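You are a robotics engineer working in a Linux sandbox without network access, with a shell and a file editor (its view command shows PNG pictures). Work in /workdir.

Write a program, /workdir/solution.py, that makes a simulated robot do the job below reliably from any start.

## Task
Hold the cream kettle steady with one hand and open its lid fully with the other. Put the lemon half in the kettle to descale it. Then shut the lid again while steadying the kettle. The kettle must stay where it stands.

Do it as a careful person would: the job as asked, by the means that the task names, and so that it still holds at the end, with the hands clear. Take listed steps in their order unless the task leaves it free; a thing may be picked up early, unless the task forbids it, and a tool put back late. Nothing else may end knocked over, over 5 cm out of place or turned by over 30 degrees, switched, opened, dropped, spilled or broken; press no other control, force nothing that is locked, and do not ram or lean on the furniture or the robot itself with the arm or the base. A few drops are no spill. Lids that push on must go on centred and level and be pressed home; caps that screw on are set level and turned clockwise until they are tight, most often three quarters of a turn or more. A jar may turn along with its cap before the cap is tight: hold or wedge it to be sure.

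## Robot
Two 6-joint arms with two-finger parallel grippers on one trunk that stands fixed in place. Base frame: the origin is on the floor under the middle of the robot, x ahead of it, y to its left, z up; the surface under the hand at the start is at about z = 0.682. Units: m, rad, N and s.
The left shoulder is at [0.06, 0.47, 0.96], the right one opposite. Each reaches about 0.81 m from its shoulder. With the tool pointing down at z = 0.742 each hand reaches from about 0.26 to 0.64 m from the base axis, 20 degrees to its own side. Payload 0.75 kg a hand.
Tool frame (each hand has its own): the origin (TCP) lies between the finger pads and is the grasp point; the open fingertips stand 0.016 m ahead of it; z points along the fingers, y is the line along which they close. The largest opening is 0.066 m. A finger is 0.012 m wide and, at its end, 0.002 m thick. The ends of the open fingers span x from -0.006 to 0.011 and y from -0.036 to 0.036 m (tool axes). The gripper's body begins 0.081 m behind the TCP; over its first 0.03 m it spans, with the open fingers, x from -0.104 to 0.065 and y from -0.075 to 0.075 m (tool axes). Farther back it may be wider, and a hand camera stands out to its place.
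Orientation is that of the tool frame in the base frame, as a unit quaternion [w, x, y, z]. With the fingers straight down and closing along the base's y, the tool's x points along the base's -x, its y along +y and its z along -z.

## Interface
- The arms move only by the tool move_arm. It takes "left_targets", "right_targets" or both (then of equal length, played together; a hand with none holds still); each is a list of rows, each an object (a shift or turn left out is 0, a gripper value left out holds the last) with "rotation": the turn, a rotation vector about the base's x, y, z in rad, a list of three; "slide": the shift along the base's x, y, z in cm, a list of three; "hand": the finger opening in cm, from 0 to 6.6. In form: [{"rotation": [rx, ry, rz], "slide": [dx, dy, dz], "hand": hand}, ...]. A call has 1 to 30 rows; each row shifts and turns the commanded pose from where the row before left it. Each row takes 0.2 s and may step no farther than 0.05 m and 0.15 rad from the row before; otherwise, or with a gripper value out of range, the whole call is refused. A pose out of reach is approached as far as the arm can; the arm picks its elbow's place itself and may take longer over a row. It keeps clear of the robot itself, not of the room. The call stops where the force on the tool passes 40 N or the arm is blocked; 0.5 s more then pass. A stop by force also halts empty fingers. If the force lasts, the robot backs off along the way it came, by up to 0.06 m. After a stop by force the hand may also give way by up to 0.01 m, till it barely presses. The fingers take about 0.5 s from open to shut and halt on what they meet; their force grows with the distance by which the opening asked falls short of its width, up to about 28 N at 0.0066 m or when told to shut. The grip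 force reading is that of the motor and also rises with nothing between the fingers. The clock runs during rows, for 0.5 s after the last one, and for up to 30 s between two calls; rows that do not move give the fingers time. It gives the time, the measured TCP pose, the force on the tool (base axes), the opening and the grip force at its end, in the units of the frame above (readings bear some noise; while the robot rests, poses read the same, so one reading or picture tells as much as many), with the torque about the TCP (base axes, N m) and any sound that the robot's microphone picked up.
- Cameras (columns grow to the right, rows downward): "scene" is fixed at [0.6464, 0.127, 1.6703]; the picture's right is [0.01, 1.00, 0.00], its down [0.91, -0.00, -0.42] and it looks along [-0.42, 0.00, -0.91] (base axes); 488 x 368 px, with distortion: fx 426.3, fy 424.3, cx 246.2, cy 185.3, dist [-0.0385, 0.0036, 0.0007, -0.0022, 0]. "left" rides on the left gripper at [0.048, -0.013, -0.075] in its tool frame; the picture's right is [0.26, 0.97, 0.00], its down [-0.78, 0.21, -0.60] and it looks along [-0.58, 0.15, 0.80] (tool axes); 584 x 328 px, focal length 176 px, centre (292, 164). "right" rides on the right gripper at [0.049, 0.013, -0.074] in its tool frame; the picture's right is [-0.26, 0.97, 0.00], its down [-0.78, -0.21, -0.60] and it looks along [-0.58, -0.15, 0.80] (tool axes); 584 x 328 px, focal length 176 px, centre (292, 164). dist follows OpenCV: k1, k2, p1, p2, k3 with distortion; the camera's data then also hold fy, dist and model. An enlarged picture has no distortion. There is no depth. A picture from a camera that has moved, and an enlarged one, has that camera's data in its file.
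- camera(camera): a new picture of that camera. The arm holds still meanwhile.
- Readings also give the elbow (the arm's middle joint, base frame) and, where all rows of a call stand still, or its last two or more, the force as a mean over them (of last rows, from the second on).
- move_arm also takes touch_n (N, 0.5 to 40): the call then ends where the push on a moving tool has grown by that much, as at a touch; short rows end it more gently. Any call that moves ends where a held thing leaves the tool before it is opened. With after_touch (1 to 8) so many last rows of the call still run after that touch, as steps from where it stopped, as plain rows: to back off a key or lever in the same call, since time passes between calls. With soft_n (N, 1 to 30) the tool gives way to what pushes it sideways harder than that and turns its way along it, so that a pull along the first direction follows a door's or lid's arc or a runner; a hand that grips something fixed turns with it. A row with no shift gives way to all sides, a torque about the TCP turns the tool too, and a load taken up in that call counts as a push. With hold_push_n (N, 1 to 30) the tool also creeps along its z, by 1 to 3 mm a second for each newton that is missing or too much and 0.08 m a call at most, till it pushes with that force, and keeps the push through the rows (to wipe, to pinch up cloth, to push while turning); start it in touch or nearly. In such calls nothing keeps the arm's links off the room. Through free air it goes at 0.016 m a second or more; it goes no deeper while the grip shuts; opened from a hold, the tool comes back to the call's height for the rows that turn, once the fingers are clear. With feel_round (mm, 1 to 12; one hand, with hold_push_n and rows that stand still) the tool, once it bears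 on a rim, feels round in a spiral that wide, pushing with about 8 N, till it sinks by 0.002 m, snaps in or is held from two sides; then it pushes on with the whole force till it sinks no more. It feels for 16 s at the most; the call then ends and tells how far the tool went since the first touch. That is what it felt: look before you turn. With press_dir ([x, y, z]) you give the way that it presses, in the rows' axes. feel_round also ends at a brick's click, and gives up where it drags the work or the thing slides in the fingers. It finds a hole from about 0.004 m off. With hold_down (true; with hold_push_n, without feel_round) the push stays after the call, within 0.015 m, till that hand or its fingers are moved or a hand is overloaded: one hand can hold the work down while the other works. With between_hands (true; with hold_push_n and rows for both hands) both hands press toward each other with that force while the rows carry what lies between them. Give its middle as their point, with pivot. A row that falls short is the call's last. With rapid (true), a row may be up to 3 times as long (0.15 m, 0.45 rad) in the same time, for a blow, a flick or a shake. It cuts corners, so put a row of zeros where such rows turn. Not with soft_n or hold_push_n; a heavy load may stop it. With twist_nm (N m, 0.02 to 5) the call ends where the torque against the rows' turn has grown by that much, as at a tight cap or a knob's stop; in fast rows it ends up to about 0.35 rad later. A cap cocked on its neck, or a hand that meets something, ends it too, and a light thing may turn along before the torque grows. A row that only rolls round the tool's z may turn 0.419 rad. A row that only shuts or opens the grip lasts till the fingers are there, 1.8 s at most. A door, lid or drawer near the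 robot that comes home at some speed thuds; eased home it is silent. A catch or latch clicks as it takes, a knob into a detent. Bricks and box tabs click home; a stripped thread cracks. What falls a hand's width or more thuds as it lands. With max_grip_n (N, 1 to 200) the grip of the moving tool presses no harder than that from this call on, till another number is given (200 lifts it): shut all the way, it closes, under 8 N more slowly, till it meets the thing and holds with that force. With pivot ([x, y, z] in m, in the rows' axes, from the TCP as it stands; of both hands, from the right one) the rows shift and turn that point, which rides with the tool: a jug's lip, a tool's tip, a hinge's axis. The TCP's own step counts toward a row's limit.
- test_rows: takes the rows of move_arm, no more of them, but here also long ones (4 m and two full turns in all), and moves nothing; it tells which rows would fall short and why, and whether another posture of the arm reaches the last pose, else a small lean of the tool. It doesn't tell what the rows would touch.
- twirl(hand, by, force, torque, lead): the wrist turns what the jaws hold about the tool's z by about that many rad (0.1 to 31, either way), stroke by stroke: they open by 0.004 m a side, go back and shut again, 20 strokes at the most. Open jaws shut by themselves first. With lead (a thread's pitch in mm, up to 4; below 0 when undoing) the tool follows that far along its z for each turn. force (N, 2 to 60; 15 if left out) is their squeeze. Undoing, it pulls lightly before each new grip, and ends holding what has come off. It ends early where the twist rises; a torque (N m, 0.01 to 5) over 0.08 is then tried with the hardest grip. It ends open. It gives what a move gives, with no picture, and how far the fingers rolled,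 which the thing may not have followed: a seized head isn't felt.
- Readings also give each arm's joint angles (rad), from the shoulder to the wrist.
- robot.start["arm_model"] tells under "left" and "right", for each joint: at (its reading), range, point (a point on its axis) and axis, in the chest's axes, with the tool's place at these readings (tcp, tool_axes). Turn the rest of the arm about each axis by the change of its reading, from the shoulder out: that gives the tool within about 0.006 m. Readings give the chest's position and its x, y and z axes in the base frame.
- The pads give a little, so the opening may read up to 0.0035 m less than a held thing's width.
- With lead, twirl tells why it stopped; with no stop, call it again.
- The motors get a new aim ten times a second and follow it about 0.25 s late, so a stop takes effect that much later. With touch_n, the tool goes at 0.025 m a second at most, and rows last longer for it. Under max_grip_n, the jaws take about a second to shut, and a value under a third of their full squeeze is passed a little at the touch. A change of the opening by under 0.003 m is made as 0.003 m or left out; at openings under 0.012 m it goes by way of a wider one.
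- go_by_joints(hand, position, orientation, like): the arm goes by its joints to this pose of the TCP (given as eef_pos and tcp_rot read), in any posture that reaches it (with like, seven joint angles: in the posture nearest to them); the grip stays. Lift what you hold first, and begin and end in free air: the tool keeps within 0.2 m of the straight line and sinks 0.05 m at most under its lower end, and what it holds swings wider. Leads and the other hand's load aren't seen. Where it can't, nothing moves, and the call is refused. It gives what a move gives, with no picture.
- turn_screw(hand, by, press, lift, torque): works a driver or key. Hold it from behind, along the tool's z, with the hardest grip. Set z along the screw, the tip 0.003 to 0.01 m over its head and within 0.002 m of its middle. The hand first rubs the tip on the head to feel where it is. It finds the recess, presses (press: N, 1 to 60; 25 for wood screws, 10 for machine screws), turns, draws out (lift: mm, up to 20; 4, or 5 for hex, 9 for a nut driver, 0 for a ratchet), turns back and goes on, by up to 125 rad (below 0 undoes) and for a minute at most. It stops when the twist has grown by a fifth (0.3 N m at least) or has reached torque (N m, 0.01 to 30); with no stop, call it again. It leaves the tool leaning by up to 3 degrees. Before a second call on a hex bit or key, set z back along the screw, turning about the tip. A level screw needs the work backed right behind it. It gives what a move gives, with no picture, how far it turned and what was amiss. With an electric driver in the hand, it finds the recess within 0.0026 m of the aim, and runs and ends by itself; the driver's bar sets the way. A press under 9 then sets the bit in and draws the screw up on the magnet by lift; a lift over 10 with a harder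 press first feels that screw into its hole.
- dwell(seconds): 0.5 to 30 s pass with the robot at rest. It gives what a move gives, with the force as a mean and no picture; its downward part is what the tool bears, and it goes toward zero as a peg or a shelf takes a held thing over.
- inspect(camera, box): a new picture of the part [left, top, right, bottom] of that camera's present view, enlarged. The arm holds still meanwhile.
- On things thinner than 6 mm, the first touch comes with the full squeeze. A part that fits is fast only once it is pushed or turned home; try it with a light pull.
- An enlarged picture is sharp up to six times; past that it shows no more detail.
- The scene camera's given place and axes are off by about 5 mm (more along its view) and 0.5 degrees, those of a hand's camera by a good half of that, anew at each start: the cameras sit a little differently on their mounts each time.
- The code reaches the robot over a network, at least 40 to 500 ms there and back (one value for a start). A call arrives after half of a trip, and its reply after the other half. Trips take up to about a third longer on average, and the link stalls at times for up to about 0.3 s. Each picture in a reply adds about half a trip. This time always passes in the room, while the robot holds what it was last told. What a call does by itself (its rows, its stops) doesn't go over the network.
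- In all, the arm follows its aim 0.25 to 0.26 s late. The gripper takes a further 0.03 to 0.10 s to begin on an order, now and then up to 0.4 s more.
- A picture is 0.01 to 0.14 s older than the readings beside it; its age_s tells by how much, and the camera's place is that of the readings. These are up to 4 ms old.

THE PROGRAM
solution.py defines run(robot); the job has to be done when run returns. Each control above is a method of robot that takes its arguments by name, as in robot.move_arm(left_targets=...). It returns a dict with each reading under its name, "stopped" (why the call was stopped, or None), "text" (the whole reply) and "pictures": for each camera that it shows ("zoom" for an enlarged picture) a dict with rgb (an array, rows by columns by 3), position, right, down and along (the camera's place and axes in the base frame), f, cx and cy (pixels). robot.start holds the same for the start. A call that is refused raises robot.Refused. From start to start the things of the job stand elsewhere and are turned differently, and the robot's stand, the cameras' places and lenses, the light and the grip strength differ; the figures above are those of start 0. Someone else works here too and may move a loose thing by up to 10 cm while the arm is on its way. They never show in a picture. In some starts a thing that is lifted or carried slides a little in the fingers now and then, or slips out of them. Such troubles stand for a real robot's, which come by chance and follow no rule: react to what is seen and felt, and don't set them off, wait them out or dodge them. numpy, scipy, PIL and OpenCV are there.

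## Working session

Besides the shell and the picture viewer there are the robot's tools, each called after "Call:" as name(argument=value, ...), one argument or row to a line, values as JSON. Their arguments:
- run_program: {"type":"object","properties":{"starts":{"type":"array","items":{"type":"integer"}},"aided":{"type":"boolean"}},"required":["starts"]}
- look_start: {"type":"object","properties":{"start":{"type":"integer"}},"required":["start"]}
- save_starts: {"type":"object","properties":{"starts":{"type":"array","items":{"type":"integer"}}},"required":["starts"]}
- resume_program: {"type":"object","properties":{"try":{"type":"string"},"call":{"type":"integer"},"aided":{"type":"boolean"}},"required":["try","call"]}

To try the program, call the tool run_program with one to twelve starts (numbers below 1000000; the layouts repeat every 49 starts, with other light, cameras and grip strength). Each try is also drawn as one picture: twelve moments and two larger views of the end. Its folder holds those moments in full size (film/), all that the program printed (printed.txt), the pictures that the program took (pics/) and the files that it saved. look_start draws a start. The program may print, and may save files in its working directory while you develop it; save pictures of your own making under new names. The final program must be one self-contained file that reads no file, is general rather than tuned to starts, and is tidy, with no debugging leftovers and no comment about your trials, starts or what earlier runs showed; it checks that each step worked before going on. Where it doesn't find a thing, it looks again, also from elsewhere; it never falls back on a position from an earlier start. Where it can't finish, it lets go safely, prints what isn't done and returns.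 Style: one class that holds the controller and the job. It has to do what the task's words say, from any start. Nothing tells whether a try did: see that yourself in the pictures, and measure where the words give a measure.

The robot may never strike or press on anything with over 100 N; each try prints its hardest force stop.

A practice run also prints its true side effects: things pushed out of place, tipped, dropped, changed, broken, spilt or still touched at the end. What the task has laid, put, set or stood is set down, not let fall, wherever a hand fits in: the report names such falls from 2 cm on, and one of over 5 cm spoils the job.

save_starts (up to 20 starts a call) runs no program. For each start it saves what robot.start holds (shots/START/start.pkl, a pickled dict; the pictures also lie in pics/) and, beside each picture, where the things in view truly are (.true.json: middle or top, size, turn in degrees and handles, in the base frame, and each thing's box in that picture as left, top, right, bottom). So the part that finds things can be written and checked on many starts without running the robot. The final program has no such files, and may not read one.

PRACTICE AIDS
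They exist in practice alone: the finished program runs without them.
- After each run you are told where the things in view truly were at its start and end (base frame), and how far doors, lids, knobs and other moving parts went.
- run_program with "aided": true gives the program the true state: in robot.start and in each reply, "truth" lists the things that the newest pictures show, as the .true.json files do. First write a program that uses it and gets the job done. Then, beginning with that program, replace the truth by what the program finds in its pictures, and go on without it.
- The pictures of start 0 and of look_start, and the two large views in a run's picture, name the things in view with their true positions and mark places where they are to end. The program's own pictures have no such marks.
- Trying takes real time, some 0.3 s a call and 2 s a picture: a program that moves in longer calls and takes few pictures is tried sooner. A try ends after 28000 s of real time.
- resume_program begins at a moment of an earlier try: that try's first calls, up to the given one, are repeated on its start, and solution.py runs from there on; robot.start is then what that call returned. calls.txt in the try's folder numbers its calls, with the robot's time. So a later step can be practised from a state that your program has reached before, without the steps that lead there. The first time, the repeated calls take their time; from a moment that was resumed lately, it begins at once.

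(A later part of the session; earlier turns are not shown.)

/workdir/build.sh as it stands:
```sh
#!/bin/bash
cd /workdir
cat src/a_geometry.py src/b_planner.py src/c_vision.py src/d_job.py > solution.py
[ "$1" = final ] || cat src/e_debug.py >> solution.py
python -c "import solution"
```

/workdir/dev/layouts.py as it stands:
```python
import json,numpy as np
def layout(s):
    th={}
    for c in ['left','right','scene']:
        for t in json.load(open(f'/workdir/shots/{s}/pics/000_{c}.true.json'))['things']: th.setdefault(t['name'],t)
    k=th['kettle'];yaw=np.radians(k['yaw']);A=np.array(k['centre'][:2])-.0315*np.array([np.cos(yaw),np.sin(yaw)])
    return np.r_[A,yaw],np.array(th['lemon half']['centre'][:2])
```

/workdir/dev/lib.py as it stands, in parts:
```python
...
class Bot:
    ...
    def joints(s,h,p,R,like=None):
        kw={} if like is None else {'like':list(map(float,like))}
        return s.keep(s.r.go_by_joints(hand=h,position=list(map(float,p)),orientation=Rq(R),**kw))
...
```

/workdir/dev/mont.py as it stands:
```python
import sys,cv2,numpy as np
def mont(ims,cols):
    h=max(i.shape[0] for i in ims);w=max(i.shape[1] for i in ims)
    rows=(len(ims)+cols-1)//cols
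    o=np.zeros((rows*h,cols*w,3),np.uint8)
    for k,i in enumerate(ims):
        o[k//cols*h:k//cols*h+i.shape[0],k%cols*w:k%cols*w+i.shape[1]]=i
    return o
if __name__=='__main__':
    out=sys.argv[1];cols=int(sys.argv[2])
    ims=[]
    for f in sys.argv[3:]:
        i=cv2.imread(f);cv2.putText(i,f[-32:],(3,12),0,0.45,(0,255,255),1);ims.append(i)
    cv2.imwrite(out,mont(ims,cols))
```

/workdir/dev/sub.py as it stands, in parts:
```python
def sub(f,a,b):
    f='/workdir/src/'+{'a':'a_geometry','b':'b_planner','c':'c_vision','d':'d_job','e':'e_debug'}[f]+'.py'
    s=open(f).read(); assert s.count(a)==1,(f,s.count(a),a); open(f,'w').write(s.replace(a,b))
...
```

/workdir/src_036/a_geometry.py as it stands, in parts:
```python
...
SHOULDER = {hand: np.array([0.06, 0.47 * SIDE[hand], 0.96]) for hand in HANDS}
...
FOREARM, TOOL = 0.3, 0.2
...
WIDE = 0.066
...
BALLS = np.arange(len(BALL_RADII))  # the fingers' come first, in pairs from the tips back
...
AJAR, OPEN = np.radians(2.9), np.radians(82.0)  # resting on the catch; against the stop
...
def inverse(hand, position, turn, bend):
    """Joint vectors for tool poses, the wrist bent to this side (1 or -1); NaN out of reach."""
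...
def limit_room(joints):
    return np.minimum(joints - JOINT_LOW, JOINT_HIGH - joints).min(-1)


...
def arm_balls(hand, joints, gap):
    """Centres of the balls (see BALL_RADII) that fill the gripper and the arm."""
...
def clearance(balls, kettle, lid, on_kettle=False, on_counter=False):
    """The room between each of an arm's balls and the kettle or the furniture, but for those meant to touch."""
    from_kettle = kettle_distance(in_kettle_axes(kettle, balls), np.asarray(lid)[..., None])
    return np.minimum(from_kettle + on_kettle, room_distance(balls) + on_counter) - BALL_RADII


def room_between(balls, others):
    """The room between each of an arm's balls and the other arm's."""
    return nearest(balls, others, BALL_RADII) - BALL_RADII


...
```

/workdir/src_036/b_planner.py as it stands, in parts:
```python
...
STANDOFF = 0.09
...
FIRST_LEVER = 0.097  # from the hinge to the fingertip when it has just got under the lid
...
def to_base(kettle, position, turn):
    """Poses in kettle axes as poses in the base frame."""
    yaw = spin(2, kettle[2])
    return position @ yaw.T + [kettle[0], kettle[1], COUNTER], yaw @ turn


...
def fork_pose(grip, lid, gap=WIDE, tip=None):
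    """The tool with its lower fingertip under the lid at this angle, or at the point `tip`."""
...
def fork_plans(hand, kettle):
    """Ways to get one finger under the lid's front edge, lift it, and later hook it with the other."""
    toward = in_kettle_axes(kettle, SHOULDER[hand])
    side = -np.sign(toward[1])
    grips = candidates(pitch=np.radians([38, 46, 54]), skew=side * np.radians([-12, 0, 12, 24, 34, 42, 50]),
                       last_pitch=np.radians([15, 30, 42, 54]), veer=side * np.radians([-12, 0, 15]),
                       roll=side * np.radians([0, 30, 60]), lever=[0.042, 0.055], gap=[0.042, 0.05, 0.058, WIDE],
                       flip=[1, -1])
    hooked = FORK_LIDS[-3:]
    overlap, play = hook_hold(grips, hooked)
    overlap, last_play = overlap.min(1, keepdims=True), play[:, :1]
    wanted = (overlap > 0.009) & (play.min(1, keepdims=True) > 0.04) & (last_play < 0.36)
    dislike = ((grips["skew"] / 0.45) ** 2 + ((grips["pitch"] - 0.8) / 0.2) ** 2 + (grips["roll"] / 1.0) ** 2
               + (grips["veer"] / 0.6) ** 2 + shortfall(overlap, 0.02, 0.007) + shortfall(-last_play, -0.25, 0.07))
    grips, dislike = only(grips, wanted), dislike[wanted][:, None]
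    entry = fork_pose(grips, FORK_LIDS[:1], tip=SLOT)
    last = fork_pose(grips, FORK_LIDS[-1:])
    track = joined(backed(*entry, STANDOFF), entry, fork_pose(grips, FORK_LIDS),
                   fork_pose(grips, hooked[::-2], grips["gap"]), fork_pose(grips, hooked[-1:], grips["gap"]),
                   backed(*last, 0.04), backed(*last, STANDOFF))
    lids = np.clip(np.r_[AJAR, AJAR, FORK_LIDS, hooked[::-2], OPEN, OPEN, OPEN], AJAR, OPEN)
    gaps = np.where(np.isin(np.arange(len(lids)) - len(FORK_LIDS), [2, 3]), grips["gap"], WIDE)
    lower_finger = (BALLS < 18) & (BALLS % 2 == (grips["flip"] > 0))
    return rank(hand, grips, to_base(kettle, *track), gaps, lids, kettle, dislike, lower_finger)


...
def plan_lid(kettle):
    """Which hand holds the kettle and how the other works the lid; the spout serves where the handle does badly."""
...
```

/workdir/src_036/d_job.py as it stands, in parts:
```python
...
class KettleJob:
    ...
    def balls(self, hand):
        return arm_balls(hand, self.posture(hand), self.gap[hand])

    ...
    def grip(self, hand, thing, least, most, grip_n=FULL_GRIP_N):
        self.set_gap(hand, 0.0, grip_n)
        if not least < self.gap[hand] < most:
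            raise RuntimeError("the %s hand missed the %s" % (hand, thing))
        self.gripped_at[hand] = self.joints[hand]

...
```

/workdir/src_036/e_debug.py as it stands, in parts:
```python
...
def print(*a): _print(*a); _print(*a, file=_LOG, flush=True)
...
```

```bash
cd /workdir; sed -n 360,700p src/d_job.py; cat src/e_debug.py
```

```text
            if not seen or np.linalg.norm(pose()[0] - planned) > 0.03:
                return False
            self.near.add(hand)
            self.move(hand, *backed(*pose(), distance), within=0.0025 + distance / 10)
        return True

    def approach_kettle(self, plan, pose, gap, distances):
        if not self.approach(plan, lambda: self.at_kettle(pose), gap, distances):
            raise RuntimeError("the %s hand does not see the kettle where it was" % plan.hand)

    # ------------------------------------------------------------ the steps

    def survey(self):
        """Find the kettle, move the arms aside and measure their errors against it."""
        pictures = self.robot.start["pictures"]
        for hand in HANDS:
            self.adopt(fit(self.mean, self.cov, self.view(hand, pictures[hand]), finger_outline))
        self.mean[KETTLE] = [0.45, 0.1, 0.0]
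        self.adopt(search_kettle(self.mean, self.cov, self.view("scene", pictures["scene"])))
        for hand in HANDS:
            self.park(hand)
            self.adopt(fit(self.mean, self.cov, self.view(hand), finger_outline))
        self.overview = self.view("scene")
        self.find_kettle()

    def find_kettle(self):
        if not self.search(search_kettle):
            raise RuntimeError("the kettle was not found")
        if not self.lid_is_open():
            self.assume_lid(np.clip(self.mean[LID], 0.0, AJAR), 0.02)
        self.plan = plan_lid(self.mean[KETTLE])
        if self.plan is None:
            raise RuntimeError("the kettle's handle and lid are out of reach")

    def hold_kettle(self):
        plan = self.plan.hold
        if plan.hand in self.gripped_at:
            return
        self.park(OTHER[plan.hand])
        if self.plan.by_spout:
            self.approach_kettle(plan, spout_pose(plan.grip), SPOUT_GAP, (0.035, 0.012, 0.0))
            self.grip(plan.hand, "spout", 0.005, 0.03, SPOUT_GRIP_N)
        else:
            self.approach_kettle(plan, handle_pose(plan.grip), HANDLE_GAP, (0.035, 0.0))
            self.grip(plan.hand, "handle", 0.014, 0.032)
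        self.doubt(KETTLE, [0.002, 0.002, 0.02])
        self.steady(0.0)

    def steady(self, pull):
        """Bear down on the kettle, the harder the more the other hand pulls at the lid."""
        inward = 0.0 if self.plan.by_spout else -1.5 - 0.3 * pull
        self.lean(self.plan.hold.hand, [inward, 0.0, -5.0 - 0.8 * pull])

    def grip_knob(self, lid):
        plan = self.plan.knob
        standoff = SimpleNamespace(hand=plan.hand, joints=plan.joints[::-1] if lid > 1.0 else plan.joints)
        self.approach_kettle(standoff, knob_pose(plan.grip, lid), KNOB_GAP, (0.03, 0.0))
        self.grip(plan.hand, "knob", 0.015, 0.03)

    def swing_lid(self, start, end):
        """Lead the lid by its knob a stretch at a time, giving way where the hinge holds the hand off its arc."""
        hand = self.plan.knob.hand
        lids = np.linspace(start, end, int(abs(end - start) / 0.08) + 2)
        positions, turns = self.at_kettle(knob_pose(self.plan.knob.grip, lids))
        for first in range(1, len(lids), 4):
            off, along = self.tool(hand)[0] - positions[first - 1], unit(positions[first] - positions[first - 1])
            positions = positions + off - along * (off @ along)
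            self.follow(hand, positions[first:first + 4], turns[first:first + 4])
            self.gripped_at[hand] = self.joints[hand]
            if self.gap[hand] < 0.013:
                self.lose_hold(hand)
            if np.linalg.norm(self.strain(hand)) > 0.015:
                raise RuntimeError("the lid does not follow its knob")

    def free_catch(self):
        """Pull the knob up, harder by steps, till the lid comes."""
        hand = self.plan.knob.hand
        start = self.tool(hand)[0]
        for pull in np.arange(3.0, 34.0, 3.0):
            if pull > 6.0:
                self.steady(pull - 6.0)
            self.lean(hand, [0.1 * pull, 0.0, pull])
            if self.gap[hand] < 0.013:
                break
            if (self.tool(hand)[0] - start)[2] > 0.005:
                self.clicks = 0
                self.steady(0.0)
                return
        raise RuntimeError("the lid's catch did not give")

    def get_under_lid(self):
        """Slip the lower finger into the slot in front of the lid; where it is held back, aim lower or higher."""
        plan = self.plan.fork
        hand = plan.hand
        entry, under = fork_pose(plan.grip, FORK_LIDS[0], tip=SLOT), fork_pose(plan.grip, FORK_LIDS[0])
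        self.approach_kettle(plan, backed(*entry, 0.012), WIDE, (0.025, 0.0))
        for shift in (0.0, 0.003, -0.003, 0.006):
            shift = shift * plan.grip["flip"] * entry[1][:, 1]
            self.look(hand)
            self.move(hand, *self.at_kettle(backed(entry[0] + shift, entry[1], 0.006)), within=0.0015)
            inside = self.at_kettle((under[0] + shift, under[1]))
            self.follow(hand, *inside, 0.004)
            if (inside[0] - self.tool(hand)[0]) @ inside[1][:, 2] < 0.004:
                return
            self.move(hand, *self.at_kettle(backed(*entry, 0.014)))
        raise RuntimeError("the finger did not get under the lid")

    def lift_with_finger(self):
        """Lift the lid a stretch at a time; a fingertip that sticks to it is not forced on toward the hinge."""
        hand, grip = self.plan.fork.hand, dict(self.plan.fork.grip)
        for start, end in zip(FORK_LIDS, FORK_LIDS[1:]):
            self.follow(hand, *self.at_kettle(fork_pose(grip, np.linspace(start, end, 4)[1:])))
            toward_hinge = turned(spin(2, self.mean[2]) @ spin(1, end), X)
            if end > 0.0 and self.strain(hand) @ toward_hinge > 0.006:
                grip["lever"] = FIRST_LEVER
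        self.assume_lid(OPEN, 0.05)
        self.back_off(hand)

    def open_lid(self):
        if self.mean[LID] > 1.0:
            return
        opener = self.plan.knob.hand
        self.hold_kettle()
        self.grip_knob(self.mean[LID] if self.mean[LID] > AJAR / 2 else 0.0)
        self.free_catch()
        if self.plan.fork:
            self.swing_lid(UNLATCHED, AJAR + 0.03)
            self.assume_lid(AJAR, 0.02)
            self.let_go(opener)
            self.get_under_lid()
            self.lift_with_finger()
        else:
            self.swing_lid(0.1, OPEN + 0.02)
            self.assume_lid(OPEN, 0.05)
            self.let_go(opener)
        self.park(opener)
        if not self.lid_is_open():
            raise RuntimeError("the lid did not stay open")

    def pick_lemon(self, plan):
        """Tells whether the hand got the lemon."""
        hand = plan.hand
        if not self.approach(plan, lambda: raised(*lemon_pose(plan.grip, self.mean[LEMON]), 0.006), WIDE,
                             (0.04, 0.01, 0.0), lemon_outline):
            return False
        self.follow(hand, *lemon_pose(plan.grip, self.mean[LEMON]), 0.004)
        self.ease(hand)
        self.set_gap(hand, 0.0, LEMON_GRIP_N)
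        if not 0.04 < self.gap[hand] < 0.058:
            self.set_gap(hand, WIDE)
            return False
        self.carrier, self.carried_from = hand, self.posture(hand)
        return True

    def nudge_lemon(self, plan):
        if self.approach(plan, lambda: nudge_pose(plan.grip, self.mean[LEMON], 0.0), NUDGE_GAP,
                         (0.04, 0.01, 0.0), lemon_outline):
            self.follow(plan.hand, *nudge_pose(plan.grip, self.mean[LEMON], 1.0), 0.004)

    def check_lemon(self, hand):
        if self.gap[hand] < 0.018:
            self.lose_hold(hand)

    def release_lemon(self, gap):
        hand = self.carrier
        place = in_kettle_axes(self.mean[KETTLE], self.tool(hand)[0])
        self.carrier, self.left_over_mouth = None, np.linalg.norm(place[:2]) < RIM_RADIUS + 0.015
        self.set_gap(hand, gap)

    def put_back(self, hand):
        """Set the lemon down where it was picked up."""
        if self.gap[hand] < 0.018:
            return self.release_lemon(DROP_GAP)
        pose = forward(hand, self.carried_from)[:2]
        if np.linalg.norm(self.tool(hand)[0] - pose[0]) > 0.07:
            self.back_off(hand, 0.05)
            self.travel(hand, inverse(hand, *raised(*pose, 0.06), np.sign(self.carried_from[4])))
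        self.near.add(hand)
        self.move(hand, *raised(*pose, 0.005), within=0.004)
        self.follow(hand, *pose, 0.004)
        self.release_lemon(WIDE)

    def shift_lemon(self, plan):
        """Leave the lemon where it is easy to take; set on its edge, it rolls onto its peel."""
        hand = plan.hand
        positions, turns = shift_poses(plan.grip, self.mean[LEMON])
        self.follow(hand, positions[:-1], turns[:-1], 0.015)
        self.check_lemon(hand)
        self.follow(hand, positions[-1], turns[-1], 0.004)
        self.release_lemon(WIDE)

    def drop_lemon(self, plan):
        hand = plan.hand
        self.move(hand, *raised(*self.tool(hand), 0.06))
        self.near.discard(hand)
        self.check_lemon(hand)
        self.approach_kettle(plan, drop_pose(plan.grip, False), None, (0.04, 0.0))
        self.check_lemon(hand)
        self.look(hand)
        self.move(hand, *self.at_kettle(drop_pose(plan.grip)), within=0.003, pace=0.008)
        self.check_lemon(hand)
        self.release_lemon(DROP_GAP)
        self.read(self.robot.dwell(seconds=0.5))
        self.move(hand, *self.at_kettle(drop_pose(plan.grip, False)), within=0.004)

    def move_lemon(self):
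        """Take the lemon into the kettle or to a better place; tells whether it was let go in the kettle's mouth."""
        holder = self.plan.hold.hand
        plan = plan_lemon(self.mean[KETTLE], self.mean[LEMON], counter_corner(self.mean, self.overview),
                          holder if holder in self.gripped_at else None, self.balls(holder), self.failed)
        if plan is None:
            raise RuntimeError("the lemon is out of reach")
        hand, dropped = plan.pick.hand, False
        if not plan.holding:
            self.clear()
        if not self.lid_is_open():
            self.open_lid()
        elif plan.kind == "nudge":
            self.nudge_lemon(plan.pick)
        elif self.pick_lemon(plan.pick):
            try:
                if plan.kind == "drop":
                    self.drop_lemon(plan.drop)
                    dropped = True
                else:
                    self.shift_lemon(plan.pick)
            except RuntimeError as trouble:
                if self.carrier:
                    raise
                print("Setback with the lemon: %s" % trouble)
        if hand not in self.gripped_at:
            self.park(hand)
        return dropped

    def put_lemon_in(self):
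        """The water hides the lemon: it is in once it has left the fingers over the mouth and is not on the counter."""
        for _ in range(14):
            if not self.search(search_lemon):
                if self.left_over_mouth:
                    return
                raise RuntimeError("the lemon was not found")
            self.adopt(search_lemon(self.mean, self.cov, self.close_view(lemon_frame(self.mean[LEMON])[0], 0.08)))
            if self.move_lemon() and not self.adopt(search_lemon(self.mean, self.cov, self.view("scene"))):
                return
        raise RuntimeError("no hand could take the lemon to the kettle")

    def lower_with_fingers(self):
        """Hook the open lid with the upper finger, then let it ride down on the lower one, which keeps off the rim."""
        plan = self.plan.fork
        hand, gap = plan.hand, plan.grip["gap"]
        standoff = SimpleNamespace(hand=hand, joints=plan.joints[::-1])
        self.approach_kettle(standoff, backed(*fork_pose(plan.grip, OPEN, gap), 0.003), WIDE, (0.045, 0.0))
        self.set_gap(hand, gap)
        self.follow(hand, *self.at_kettle(fork_pose(plan.grip, np.linspace(OPEN, FORK_LIDS[-3], 8)[1:], gap)))
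        self.set_gap(hand, WIDE)
        self.follow(hand, *self.at_kettle(fork_pose(plan.grip, np.linspace(FORK_LIDS[-3], LET_DOWN, 10)[1:])))
        self.follow(hand, *self.at_kettle(fork_pose(plan.grip, FORK_LIDS[0], tip=ABOVE_SLOT)), 0.004)
        self.assume_lid(AJAR, 0.02)
        self.back_off(hand)
        if self.lid_is_open():
            raise RuntimeError("the finger did not hook the lid")

    def lower_by_knob(self):
        """Where the pads bind on the knob as it turns in them, the hand lets go so as to take it anew."""
        hand = self.plan.knob.hand
        self.grip_knob(OPEN)
        self.swing_lid(OPEN, AJAR + 0.02)
        if np.linalg.norm(self.strain(hand)) > 0.006:
            self.let_go(hand)

    def press_home(self):
        """Press the knob, harder by steps, till the catch clicks; a catch that has clicked before is spared."""
        hand, clicks = self.plan.knob.hand, self.clicks
        for push in np.arange(4.0, 14.0 if clicks else 35.0, 3.0):
            if self.lean(hand, [-0.2 * push, 0.0, -push]) or self.clicks > clicks:
                break
        self.gripped_at[hand] = self.joints[hand]

    def shut_lid(self):
        opener = self.plan.knob.hand
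        self.hold_kettle()
        if self.lid_is_open():
            if self.plan.fork:
                self.lower_with_fingers()
            else:
                self.lower_by_knob()
        if opener not in self.gripped_at:
            self.assume_lid(AJAR, 0.02)
            self.grip_knob(AJAR)
        self.press_home()
        self.let_go(opener)
        if self.lid_angle(opener, AJAR / 2, 0.03) > AJAR / 2 and not self.clicks:
            raise RuntimeError("the lid did not latch")
        self.assume_lid(0.0)

    def clear(self):
        for hand in self.hands_in_leaving_order():
            self.park(hand)

    def recover(self):
        """Let go of everything and take stock."""
        self.clear()
        if self.plan:
            self.find_kettle()

    def run(self):
        steps = [("find the kettle", self.survey), ("open the lid", self.open_lid),
                 ("put the lemon half in the kettle", self.put_lemon_in), ("shut the lid", self.shut_lid),
                 ("move the hands clear", self.clear)]
        setbacks = 0
        while steps and setbacks < 6:
            try:
                if setbacks:
                    self.recover()
                while steps:
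                    steps[0][1]()
                    steps.pop(0)
            except (RuntimeError, self.robot.Refused) as trouble:
                print("Setback while trying to %s: %s" % (steps[0][0], trouble))
                setbacks += 1
        if steps:
            self.give_up()
        print("Not done: " + ", ".join(name for name, _ in steps) if steps else "Done.")

    def give_up(self):
        for hand in self.hands_in_leaving_order():
            try:
                self.park(hand)
            except (RuntimeError, self.robot.Refused) as trouble:
                print("The %s hand is not clear: %s" % (hand, trouble))


def run(robot):
    KettleJob(robot).run()


import time as _t, pickle as _p
np.set_printoptions(precision=3, suppress=True, linewidth=200)
_LOG = open('log.txt', 'w'); _print = print
def print(*a): _print(*a); _print(*a, file=_LOG, flush=True)
class Debug(KettleJob):
    n = 0; depth = 0; last = None; rec = []; ctx = ''; views = []; tr = None
    def log(s, *a): _print('%5.0f' % s.last.get('time', 0), ' ' * s.depth, *a, flush=True, file=_LOG)
    def read(s, reply):
        s.last = reply; st = reply['stopped']
        h = [l for l in reply['text'].splitlines() if l.startswith('heard')]
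        if st or h: s.log('!!', (st or '')[:75], h, {k: round(float(np.linalg.norm(reply[k + '_ft_force']))) for k in HANDS})
        try: return KettleJob.read(s, reply)
        finally:
            if hasattr(s, 'gripped_at'): s.rec.append(dict(t=reply.get('time'), aim=dict(s.aim), q=dict(s.joints), f=dict(s.force), st=st, ctx=s.ctx, held=list(s.gripped_at), gap=dict(s.gap), fv={k: (reply[k + '_ft_force'], reply[k + '_wrist_torque']) for k in HANDS}))
    def truth(s, tag=''):
        if 'truth' not in s.robot.start: return
        th = {t['name']: t for t in s.robot.camera(camera='scene')['truth']}; o = tag; s.tr = th
        if 'kettle' in th: k = th['kettle']; o += ' K %s %s tilt %s' % (k['centre'][:2], k['yaw'], k['tilt'])
        if 'kettle lid' in th: o += ' lid %s' % th['kettle lid']['now']
        if 'lemon half' in th: k = th['lemon half']; o += ' L %s tilt %s' % (k['centre'], k['tilt'])
        s.log('TRUE', o)
    def view(s, camera, picture=None):
        s.v = v = KettleJob.view(s, camera, picture); s.n += 1
        pic = dict(v.picture); pic['rgb'] = cv2.imencode('.png', pic['rgb'])[1]
        s.views.append(dict(n=s.n, camera=camera, picture=pic, joints=dict(s.joints), gaps=dict(s.gap), carrier=s.carrier, mean=s.mean.copy(), cov=s.cov.copy(), truth=s.tr))
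        return v
    def adopt(s, f):
        ok = KettleJob.adopt(s, f); v = s.v
        if f.score:
            s.log('see %d %s %.2f n%d s%.0f %s K %s lid %.1f L %s' % (s.n, v.camera, f.score, f.count, f.surprise, ('ok' if ok else 'BAD') + (' lw%.2f' % f.lid_score if f.lid_score else ''), f.mean[:3], np.degrees(f.mean[3]), f.mean[4:9]), np.round(f.mean[SLACK[v.camera]] * 1e3) if v.camera != 'scene' else '')
        else: s.log('see %d %s nothing' % (s.n, v.camera))
        im = (255 * (v.picture['rgb'][:, :, ::-1] / 255.) ** .7).astype(np.uint8).copy(); st = f.mean if f.score else s.mean
        for m, c in ((kettle_outline, (0, 0, 255)), (lemon_outline, (255, 0, 0))) + (((finger_outline, (0, 255, 0)),) if v.camera != 'scene' else ()):
            for u in visible_outline(st, v, m)[1]: cv2.circle(im, (int(u[0] * 16 - 8), int(u[1] * 16 - 8)), 12, c, -1, shift=4)
        cv2.imwrite('v%02d.jpg' % s.n, im)
        return ok
    def move(s, hand, p, t, **k):
        c = s.calls; KettleJob.move(s, hand, p, t, **k)
        s.log('move', hand[0], 'err', np.round((s.tool(hand)[0] - p) * 1e3, 1), 'calls', s.calls - c, 'F%.0f' % s.force[hand], 'strain %.1f' % (1e3 * np.linalg.norm(s.strain(hand))))
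    calls = 0
    def drive(s, *a):
        s.calls += 1; s.ctx = ('drive', a[0], a[2] if len(a) > 2 else 0)
        try: return KettleJob.drive(s, *a)
        finally: s.ctx = ''
    def swing_to(s, h, j):
        try: KettleJob.swing_to(s, h, j)
        except s.robot.Refused as e: s.log('!! refused', s.joints[h], j, str(e)[:200]); raise
        s.rec[-1].update(aim=dict(s.aim), ctx=('swing', h, 0))
    def lean(s, hand, f):
        r = KettleJob.lean(s, hand, f)
        s.log('lean', hand[0], np.array(f), 'moved', np.round((forward(hand, s.joints[hand])[0] - forward(hand, s.gripped_at[hand])[0]) @ spin(2, s.mean[2]) * 1e3, 1), 'F%.0f' % s.force[hand], 'gap', s.gap[hand]); return r
    def set_gap(s, hand, gap, *a):
        KettleJob.set_gap(s, hand, gap, *a); s.log('gap', hand[0], gap, '->', s.gap[hand], s.last[hand + '_grasp_force'])
    def follow(s, hand, p, t, pace=0.008):
        KettleJob.follow(s, hand, p, t, pace)
        if pace != 0.015: s.log('follow', hand[0], 'err', np.round((s.tool(hand)[0] - p.reshape(-1, 3)[-1]) @ spin(2, s.mean[2]) * 1e3, 1), 'F%.0f' % s.force[hand], 'strain', np.round(s.strain(hand) @ spin(2, s.mean[2]) * 1e3, 1)); s.truth()
    def approach(s, plan, *a):
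        if not hasattr(plan, 'grip'): s.log('knob', {k: round(float(v), 2) for k, v in s.plan.knob.grip.items()})
        if hasattr(plan, 'grip'): s.log('plan', plan.hand, '%.1f' % plan.cost, {k: round(float(np.degrees(v) if k in ('azimuth', 'elevation', 'pitch', 'skew', 'last_pitch', 'veer', 'roll', 'dip') else v), 3) for k, v in plan.grip.items()})
        return KettleJob.approach(s, plan, *a)
def _wrap(name):
    def f(s, *a):
        s.log('>', name); s.depth += 1
        try: return getattr(KettleJob, name)(s, *a)
        finally: s.depth -= 1; s.truth('after ' + name)
    setattr(Debug, name, f)
for _n in 'hold_kettle grip_knob free_catch get_under_lid lift_with_finger open_lid pick_lemon nudge_lemon shift_lemon drop_lemon lower_with_fingers lower_by_knob search_from press_home shut_lid recover'.split(): _wrap(_n)
def run(robot):
    t = _t.time(); d = Debug(robot)
    try: d.run()
    finally: _p.dump(d.rec, open('rec.pkl', 'wb')); _p.dump(d.views, open('views.pkl', 'wb')); print('real %.0f s, robot %.0f s' % (_t.time() - t, d.last['time']))
```

```bash
cd /workdir; ls runs | tail -30; for s in 58 79; do echo == $s; sed -n '/> get_under_lid/,/after lift_with_finger/p' runs/036_start$s/log.txt | cut -c1-220; done; cat dev/plans.py; cat dev/sub.py
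```

```text
033_start45
033_start9
034_start0
034_start12
034_start41
034_start45
035_start0
035_start12
035_start21
035_start22
035_start24
035_start40
035_start41
035_start42
035_start45
035_start47
035_start48
035_start7
036_start53
036_start54
036_start58
036_start61
036_start66
036_start76
036_start77
036_start79
036_start80
036_start82
036_start95
036_start96
== 58
   62   > get_under_lid
   62    plan left 3.5 {'pitch': 46.0, 'skew': 12.0, 'last_pitch': 54.0, 'veer': 15.0, 'roll': 30.0, 'lever': 0.055, 'gap': 0.042, 'flip': -1.0}
   64    gap l 0.066 -> 0.0655 0.1
   66    see 13 left 0.48 n174 s6 ok lw0.39 K [0.547 0.159 4.928] lid 1.7 L [0. 0. 0. 0. 0.] [ 14. -11.   7. -36. -11. -47.]
   69    move l err [0.  0.2 0.5] calls 1 F16 strain 0.5
   69    see 14 left 0.47 n150 s4 ok lw0.38 K [0.548 0.158 4.925] lid 0.9 L [0. 0. 0. 0. 0.] [ 16.  -8.  11. -44. -15. -39.]
   71    move l err [-0.4  0.7  0.4] calls 1 F17 strain 1.1
   71    see 15 left 0.51 n129 s1 ok lw0.37 K [0.548 0.158 4.925] lid 0.6 L [0. 0. 0. 0. 0.] [ 16.  -7.  12. -47. -17. -38.]
   73    move l err [ 0.2  0.2 -0.2] calls 1 F17 strain 0.2
   75    follow l err [-0.2 -0.4 -0.2] F17 strain [0.9 0.3 0.2]
   75    TRUE  K [0.556, 0.129] -78.0 tilt 0 lid 2.9 L [0.445, -0.123, 0.695] tilt 0
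   75   TRUE after get_under_lid K [0.556, 0.129] -78.0 tilt 0 lid 2.9 L [0.445, -0.123, 0.695] tilt 0
   75   > lift_with_finger
   77    follow l err [-1.9  0.3 -1.7] F21 strain [ 1.6 -1.   0.6]
   77    TRUE  K [0.556, 0.129] -78.0 tilt 0 lid 4.4 L [0.445, -0.123, 0.695] tilt 0
   79    follow l err [-0.9  0.7 -1. ] F9 strain [ 0.7 -0.2  0.9]
   79    TRUE  K [0.556, 0.129] -78.0 tilt 0 lid 16.5 L [0.445, -0.123, 0.695] tilt 0
   82    follow l err [-0.6  0.1 -1.2] F9 strain [0.9 0.3 1.8]
   82    TRUE  K [0.556, 0.129] -78.0 tilt 0 lid 28.0 L [0.445, -0.123, 0.695] tilt 0
   85    follow l err [-4.3  3.1 -0. ] F21 strain [ 3.8 -2.9 -0.2]
   85    TRUE  K [0.557, 0.128] -78.0 tilt 0 lid 36.7 L [0.445, -0.123, 0.695] tilt 0
   87    follow l err [-9.  11.1 11.5] F28 strain [  9.2 -10.1 -10.4]
   87    TRUE  K [0.56, 0.124] -78.0 tilt 4 lid 40.7 L [0.445, -0.123, 0.695] tilt 0
   91    follow l err [-0.1 -1.6  0.2] F22 strain [-0.4  0.4 -1. ]
   91    TRUE  K [0.557, 0.128] -78.0 tilt 0 lid 65.6 L [0.445, -0.123, 0.695] tilt 0
   94    follow l err [-1.9  2.4  0.6] F24 strain [ 1.8 -2.2  0. ]
   94    TRUE  K [0.557, 0.128] -78.0 tilt 0 lid 82.0 L [0.445, -0.123, 0.695] tilt 0
   97    move l err [-1.  -0.6 -0.6] calls 1 F21 strain 0.2
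   97   TRUE after lift_with_finger K [0.557, 0.128] -78.0 tilt 0 lid 81.9 L [0.445, -0.123, 0.695] tilt 0
== 79
   49   > get_under_lid
   49    plan right 4.9 {'pitch': 46.0, 'skew': -12.0, 'last_pitch': 42.0, 'veer': -15.0, 'roll': -30.0, 'lever': 0.055, 'gap': 0.05, 'flip': 1.0}
   50    gap r 0.066 -> 0.0657 0.0
   53    see 13 right 0.46 n182 s4 ok lw0.32 K [0.355 0.087 1.716] lid 3.7 L [0. 0. 0. 0. 0.] [  8.  -1.  10.  -6. -45. -13.]
   55    move r err [-0.3 -0.8  0.6] calls 1 F17 strain 1.2
   55    see 14 right 0.41 n130 s3 ok lw0.17 K [0.355 0.088 1.71 ] lid 3.3 L [0. 0. 0. 0. 0.] [ 11.  -3.  13.  -7. -50. -16.]
   56    move r err [-0.8 -0.2  1.2] calls 1 F18 strain 1.4
   56    see 15 right 0.43 n113 s2 ok lw0.21 K [0.355 0.088 1.71 ] lid 2.9 L [0. 0. 0. 0. 0.] [  9.  -4.  13.  -5. -48. -19.]
   59    move r err [ 0.3 -0.  -0.9] calls 3 F4 strain 0.5
   61    follow r err [ 0.1 -1.2  1.3] F19 strain [ 1.2 -0.   0.4]
   61    TRUE  K [0.35, 0.117] 97.0 tilt 0 lid 2.9 L [0.341, -0.104, 0.695] tilt 0
   61   TRUE after get_under_lid K [0.35, 0.117] 97.0 tilt 0 lid 2.9 L [0.341, -0.104, 0.695] tilt 0
   61   > lift_with_finger
   63    follow r err [-2.3 -1.1 -1.9] F22 strain [1.9 2.  0.5]
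   63    TRUE  K [0.35, 0.117] 97.0 tilt 0 lid 3.0 L [0.341, -0.104, 0.695] tilt 0
   64    follow r err [-1.3 -0.5 -1.1] F9 strain [1.  1.1 0.7]
   64    TRUE  K [0.35, 0.117] 97.0 tilt 0 lid 14.4 L [0.341, -0.104, 0.695] tilt 0
   66    follow r err [-0.1 -0.7 -0.5] F8 strain [ 1.1 -0.1  2.5]
   66    TRUE  K [0.35, 0.117] 97.0 tilt 0 lid 26.5 L [0.341, -0.104, 0.695] tilt 0
   68    follow r err [-1.1 -1.3  3.6] F21 strain [ 1.   1.2 -3.6]
   68    TRUE  K [0.35, 0.118] 97.0 tilt 1 lid 35.9 L [0.341, -0.104, 0.695] tilt 0
   70    follow r err [-0.1  0.   1.2] F21 strain [ 0.7 -0.9  0.5]
   70    TRUE  K [0.351, 0.119] 98.0 tilt 1 lid 42.5 L [0.341, -0.104, 0.695] tilt 0
   72    follow r err [-0.5 -0.3  0.7] F22 strain [ 0.6  0.2 -0.6]
   72    TRUE  K [0.351, 0.119] 98.0 tilt 1 lid 59.4 L [0.341, -0.104, 0.695] tilt 0
   74    follow r err [-0.8  1.2 -0.5] F23 strain [ 1.2 -0.4  0.3]
   74    TRUE  K [0.351, 0.118] 98.0 tilt 1 lid 75.9 L [0.341, -0.104, 0.695] tilt 0
   77    move r err [0.2 0.3 0.8] calls 1 F20 strain 2.3
   77   TRUE after lift_with_finger K [0.351, 0.118] 97.0 tilt 1 lid 81.9 L [0.341, -0.104, 0.695] tilt 0
from off import *
def g(p):
    if p is None: return '-'
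    d=np.linalg.norm(forward(p.hand,p.joints)[3]-SHOULDER[p.hand],axis=1).max()
    return p.hand[0].upper()+'%.1f['%p.cost+','.join(f'{np.degrees(v):.0f}' if k in('azimuth','elevation','pitch','skew','last_pitch','veer','roll') else f'{v*1000:.0f}' if k in('lever','aside','gap','height','ahead','shy') else f'{v:g}' for k,v in p.grip.items() if k!='sweep')+']%.0f'%(d*1000)
L=sorted(range(49),key=lambda s:layout(s)[0][2]) if len(sys.argv)<2 else map(int,sys.argv[1:])
for s in L:
    k,l=layout(s);t=time.time();P=plan_lid(k);t=time.time()-t;o=f'{s} {np.degrees(k[2]):.0f} '
    if P: o+=f'{P.cost:.1f} H {g(P.hold)} K {g(P.knob)} F {g(P.fork)}'
    print(o.replace('inf','-'),flush=True)
def sub(f,a,b):
    f='/workdir/src/'+{'a':'a_geometry','b':'b_planner','c':'c_vision','d':'d_job','e':'e_debug'}[f]+'.py'
    s=open(f).read(); assert s.count(a)==1,(f,s.count(a),a); open(f,'w').write(s.replace(a,b))
def between(f,a,b,new):
    f='/workdir/src/'+{'a':'a_geometry','b':'b_planner','c':'c_vision','d':'d_job','e':'e_debug'}[f]+'.py'
    s=open(f).read(); assert s.count(a)==1,(f,s.count(a),a); i=s.index(a); j=s.index(b,i+1) if b else len(s); open(f,'w').write(s[:i]+new+s[j:])
```

```bash
cd /workdir/dev; cat off.py | head -30; cat > /tmp/e.py <<'E'
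from sub import *
sub('b','((grips["pitch"] - 0.8) / 0.2) ** 2','((grips["pitch"] - 0.66) / 0.12) ** 2')
sub('d','@ toward_hinge > 0.006','@ toward_hinge > 0.0022')
E
PYTHONPATH=. python /tmp/e.py; cd ..; ./build.sh; cd dev; cat > relief.py <<'E'
from off import *
from multiprocessing import Pool
def one(s):
    k,l=layout(s);P=plan_lid(k)
    if P is None: return f'{s} none'
    if not P.fork: return None
    f=P.fork; o=f'{s} cost {P.cost:.1f} fork {f.hand} {f.cost:.1f} pitch {np.degrees(f.grip["pitch"]):.0f} skew {np.degrees(f.grip["skew"]):.0f}'
    for lever in (f.grip['lever'],0.075,FIRST_LEVER):
        g=dict(f.grip,lever=lever); lids=np.radians(np.linspace(24,83,12))
        p,t=fork_pose(g,lids); p=np.vstack([p,p[-1:]-STANDOFF*t[-1:,:,2]]); t=np.concatenate([t,t[-1:]]); lids=np.r_[np.minimum(lids,OPEN),OPEN]
        p,t=to_base(k,p,t); q=inverse(f.hand,p,t,np.sign(f.joints[0,4]))
        st=np.linalg.norm(p-TOOL*t[...,2]-SHOULDER[f.hand],axis=1).max()
        b=arm_balls(f.hand,q,WIDE); low=(BALLS<18)&(BALLS%2==(g['flip']>0))
        o+=' | %.0f: st %.0f lim %.2f bent %.2f clear %.0f other %.0f'%(lever*1e3,st*1e3,limit_room(q).min(),np.abs(q[:,4]).min(),1e3*clearance(b,k,lids,low).min(),1e3*room_between(b,P.hold.balls[-1]).min())
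    return o
with Pool(8) as p:
    for o in p.map(one,range(49)):
        if o: print(o)
E
nproc; OMP_NUM_THREADS=1 timeout 550 python relief.py
```

```text
import sys,pickle,json,time;sys.path.insert(0,'/workdir/dev')
from layouts import layout
from mont import mont
exec(''.join(open(f'/workdir/src/{n}.py').read() for n in('a_geometry','b_planner','c_vision')))
np.set_printoptions(precision=3,suppress=True,linewidth=200)
def jn(st,h):
    q=np.delete(np.array(st[h+'_joint angles']),2);q[[0,3,5]]*=-SIDE[h];return q
def mkview(cam,pic,st):
    J={h:jn(st,h) for h in HANDS};G={h:st[h+'_finger_gap'] for h in HANDS}
    def obstacles(state):
        b=[arm_balls(h,J[h]+state[SLACK[h]],G[h])[:18 if h==cam else None] for h in HANDS]
        return np.vstack(b),np.concatenate([BALL_RADII[:len(x)] for x in b])
    return SimpleNamespace(camera=cam,picture=pic,joints=J.get(cam),gap=G.get(cam),obstacles=obstacles)
def draw(state,view,models,txt='',scale=1):
    im=(255*(view.picture['rgb'][:,:,::-1]/255.)**.7).astype(np.uint8).copy()
    if scale!=1: im=cv2.resize(im,None,fx=scale,fy=scale,interpolation=cv2.INTER_CUBIC)
    for m in models:
        o,sp,n=visible_outline(state,view,m)
        for u,k in zip(sp*scale,n):
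            cv2.circle(im,(int(u[0]*16-8),int(u[1]*16-8)),12,(0,0,255),-1,shift=4)
    cv2.putText(im,txt,(3,im.shape[0]-6),0,.45,(0,255,255));return im
def fresh(): return np.zeros(39),np.diag(STATE_SPREAD**2)
2
1 cost 10.9 fork right 3.8 pitch 38 skew 24 | 55: st 534 lim 0.51 bent 0.46 clear 14 other 35 | 75: st 536 lim 0.54 bent 0.48 clear 20 other 45 | 97: st 540 lim 0.57 bent 0.51 clear 21 other 51
2 cost 14.4 fork left 5.9 pitch 46 skew -34 | 55: st 515 lim 0.44 bent 0.53 clear 20 other 43 | 75: st 514 lim 0.48 bent 0.53 clear 18 other 43 | 97: st 513 lim 0.52 bent 0.53 clear 17 other 43
3 cost 23.3 fork right 12.9 pitch 38 skew 50 | 55: st 578 lim 0.19 bent 0.42 clear 19 other 35 | 75: st 577 lim 0.23 bent 0.42 clear 18 other 45 | 97: st 576 lim 0.27 bent 0.41 clear 18 other 51
4 cost 8.8 fork left 2.8 pitch 38 skew 24 | 55: st 438 lim 0.87 bent 0.46 clear 20 other 41 | 75: st 441 lim 0.87 bent 0.46 clear 18 other 59 | 97: st 446 lim 0.85 bent 0.46 clear 18 other 80
5 cost 9.7 fork right 4.6 pitch 38 skew -12 | 55: st 530 lim 0.58 bent 0.31 clear 20 other 54 | 75: st 533 lim 0.61 bent 0.32 clear 20 other 69 | 97: st 537 lim 0.63 bent 0.35 clear 20 other 88
8 cost 9.2 fork right 3.9 pitch 38 skew 0 | 55: st 531 lim 0.53 bent 0.46 clear 11 other 30 | 75: st 530 lim 0.57 bent 0.48 clear 21 other 39 | 97: st 533 lim 0.58 bent 0.52 clear 23 other 45
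9 cost 11.0 fork left 3.1 pitch 38 skew 12 | 55: st 505 lim 0.66 bent 0.58 clear 15 other 100 | 75: st 509 lim 0.62 bent 0.61 clear 20 other 112 | 97: st 515 lim 0.58 bent 0.61 clear 21 other 124
10 cost 10.3 fork right 4.9 pitch 38 skew -0 | 55: st 540 lim 0.50 bent 0.39 clear 11 other 75 | 75: st 542 lim 0.53 bent 0.42 clear 21 other 90 | 97: st 546 lim 0.56 bent 0.45 clear 23 other 105
11 cost 10.0 fork right 3.8 pitch 38 skew 24 | 55: st 537 lim 0.50 bent 0.55 clear 14 other 31 | 75: st 539 lim 0.53 bent 0.57 clear 20 other 38 | 97: st 543 lim 0.55 bent 0.60 clear 21 other 42
13 cost 9.9 fork right 3.5 pitch 38 skew 12 | 55: st 529 lim 0.58 bent 0.39 clear 20 other 30 | 75: st 532 lim 0.61 bent 0.43 clear 20 other 36 | 97: st 536 lim 0.64 bent 0.48 clear 20 other 41
16 cost 19.9 fork right 11.8 pitch 38 skew -42 | 55: st 566 lim 0.26 bent 0.36 clear 18 other 48 | 75: st 566 lim 0.30 bent 0.35 clear 19 other 62 | 97: st 565 lim 0.34 bent 0.35 clear 19 other 79
17 cost 10.1 fork left 3.1 pitch 38 skew 12 | 55: st 472 lim 0.82 bent 0.60 clear 15 other 73 | 75: st 476 lim 0.85 bent 0.61 clear 20 other 86 | 97: st 481 lim 0.88 bent 0.61 clear 21 other 102
19 cost 9.9 fork left 4.6 pitch 38 skew 12 | 55: st 550 lim 0.50 bent 0.40 clear 20 other 94 | 75: st 553 lim 0.52 bent 0.45 clear 20 other 109 | 97: st 557 lim 0.55 bent 0.50 clear 20 other 126
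20 cost 18.3 fork right 8.2 pitch 38 skew 34 | 55: st 558 lim 0.34 bent 0.52 clear 13 other 35 | 75: st 557 lim 0.37 bent 0.54 clear 19 other 44 | 97: st 555 lim 0.39 bent 0.54 clear 20 other 50
23 cost 12.8 fork right 7.3 pitch 38 skew -34 | 55: st 556 lim 0.32 bent 0.60 clear 13 other 64 | 75: st 555 lim 0.36 bent 0.60 clear 19 other 76 | 97: st 555 lim 0.40 bent 0.60 clear 20 other 92
25 cost 14.5 fork left 6.3 pitch 46 skew -42 | 55: st 462 lim 0.62 bent 0.66 clear 20 other 45 | 75: st 462 lim 0.66 bent 0.65 clear 17 other 45 | 97: st 462 lim 0.71 bent 0.65 clear 15 other 44
27 cost 14.3 fork left 2.8 pitch 38 skew 24 | 55: st 476 lim 0.75 bent 0.47 clear 20 other 45 | 75: st 479 lim 0.79 bent 0.47 clear 18 other 63 | 97: st 483 lim 0.82 bent 0.47 clear 18 other 83
28 cost 7.6 fork left 2.6 pitch 38 skew -24 | 55: st 530 lim 0.57 bent 0.61 clear 20 other 70 | 75: st 532 lim 0.60 bent 0.61 clear 18 other 81 | 97: st 536 lim 0.63 bent 0.62 clear 18 other 95
30 cost 9.5 fork right 4.4 pitch 38 skew -0 | 55: st 534 lim 0.30 bent 0.50 clear 18 other 64 | 75: st 537 lim 0.27 bent 0.53 clear 21 other 78 | 97: st 542 lim 0.25 bent 0.57 clear 21 other 96
31 cost 8.2 fork left 3.1 pitch 38 skew -12 | 55: st 478 lim 0.80 bent 0.77 clear 15 other 84 | 75: st 483 lim 0.83 bent 0.79 clear 20 other 100 | 97: st 488 lim 0.86 bent 0.80 clear 21 other 112
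32 cost 14.4 fork right 7.5 pitch 38 skew 24 | 55: st 555 lim 0.43 bent 0.27 clear 14 other 44 | 75: st 557 lim 0.45 bent 0.30 clear 20 other 59 | 97: st 560 lim 0.48 bent 0.34 clear 21 other 74
33 cost 12.5 fork left 3.0 pitch 38 skew -12 | 55: st 530 lim 0.62 bent 0.52 clear 20 other 54 | 75: st 534 lim 0.64 bent 0.55 clear 19 other 70 | 97: st 539 lim 0.66 bent 0.58 clear 19 other 88
35 cost 15.8 fork left 7.3 pitch 46 skew -50 | 55: st 512 lim 0.42 bent 0.66 clear 20 other 45 | 75: st 511 lim 0.46 bent 0.66 clear 17 other 44 | 97: st 509 lim 0.51 bent 0.66 clear 15 other 43
38 cost 16.4 fork right 8.4 pitch 38 skew -12 | 55: st 570 lim 0.35 bent 0.32 clear 15 other 68 | 75: st 572 lim 0.37 bent 0.35 clear 21 other 83 | 97: st 575 lim 0.40 bent 0.39 clear 22 other 101
39 cost 11.9 fork right 5.2 pitch 38 skew 24 | 55: st 525 lim 0.47 bent 0.39 clear 16 other 43 | 75: st 523 lim 0.50 bent 0.38 clear 20 other 59 | 97: st 521 lim 0.53 bent 0.35 clear 21 other 74
41 cost 7.6 fork right 2.4 pitch 38 skew -12 | 55: st 521 lim 0.58 bent 0.46 clear 20 other 57 | 75: st 524 lim 0.58 bent 0.50 clear 20 other 76 | 97: st 529 lim 0.53 bent 0.55 clear 20 other 97
43 cost 13.7 fork right 6.9 pitch 38 skew -12 | 55: st 558 lim 0.41 bent 0.30 clear 15 other 66 | 75: st 560 lim 0.43 bent 0.33 clear 21 other 81 | 97: st 563 lim 0.46 bent 0.36 clear 22 other 99
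45 cost 10.5 fork right 5.2 pitch 38 skew 12 | 55: st 541 lim 0.54 bent 0.32 clear 20 other 45 | 75: st 543 lim 0.56 bent 0.33 clear 20 other 60 | 97: st 547 lim 0.59 bent 0.34 clear 20 other 74
46 cost 8.5 fork right 3.4 pitch 38 skew 0 | 55: st 524 lim 0.67 bent 0.58 clear 20 other 36 | 75: st 528 lim 0.70 bent 0.60 clear 19 other 41 | 97: st 534 lim 0.72 bent 0.63 clear 20 other 53
47 cost 8.9 fork left 2.4 pitch 38 skew -24 | 55: st 524 lim 0.59 bent 0.67 clear 20 other 45 | 75: st 527 lim 0.62 bent 0.68 clear 18 other 60 | 97: st 531 lim 0.65 bent 0.68 clear 18 other 75
```

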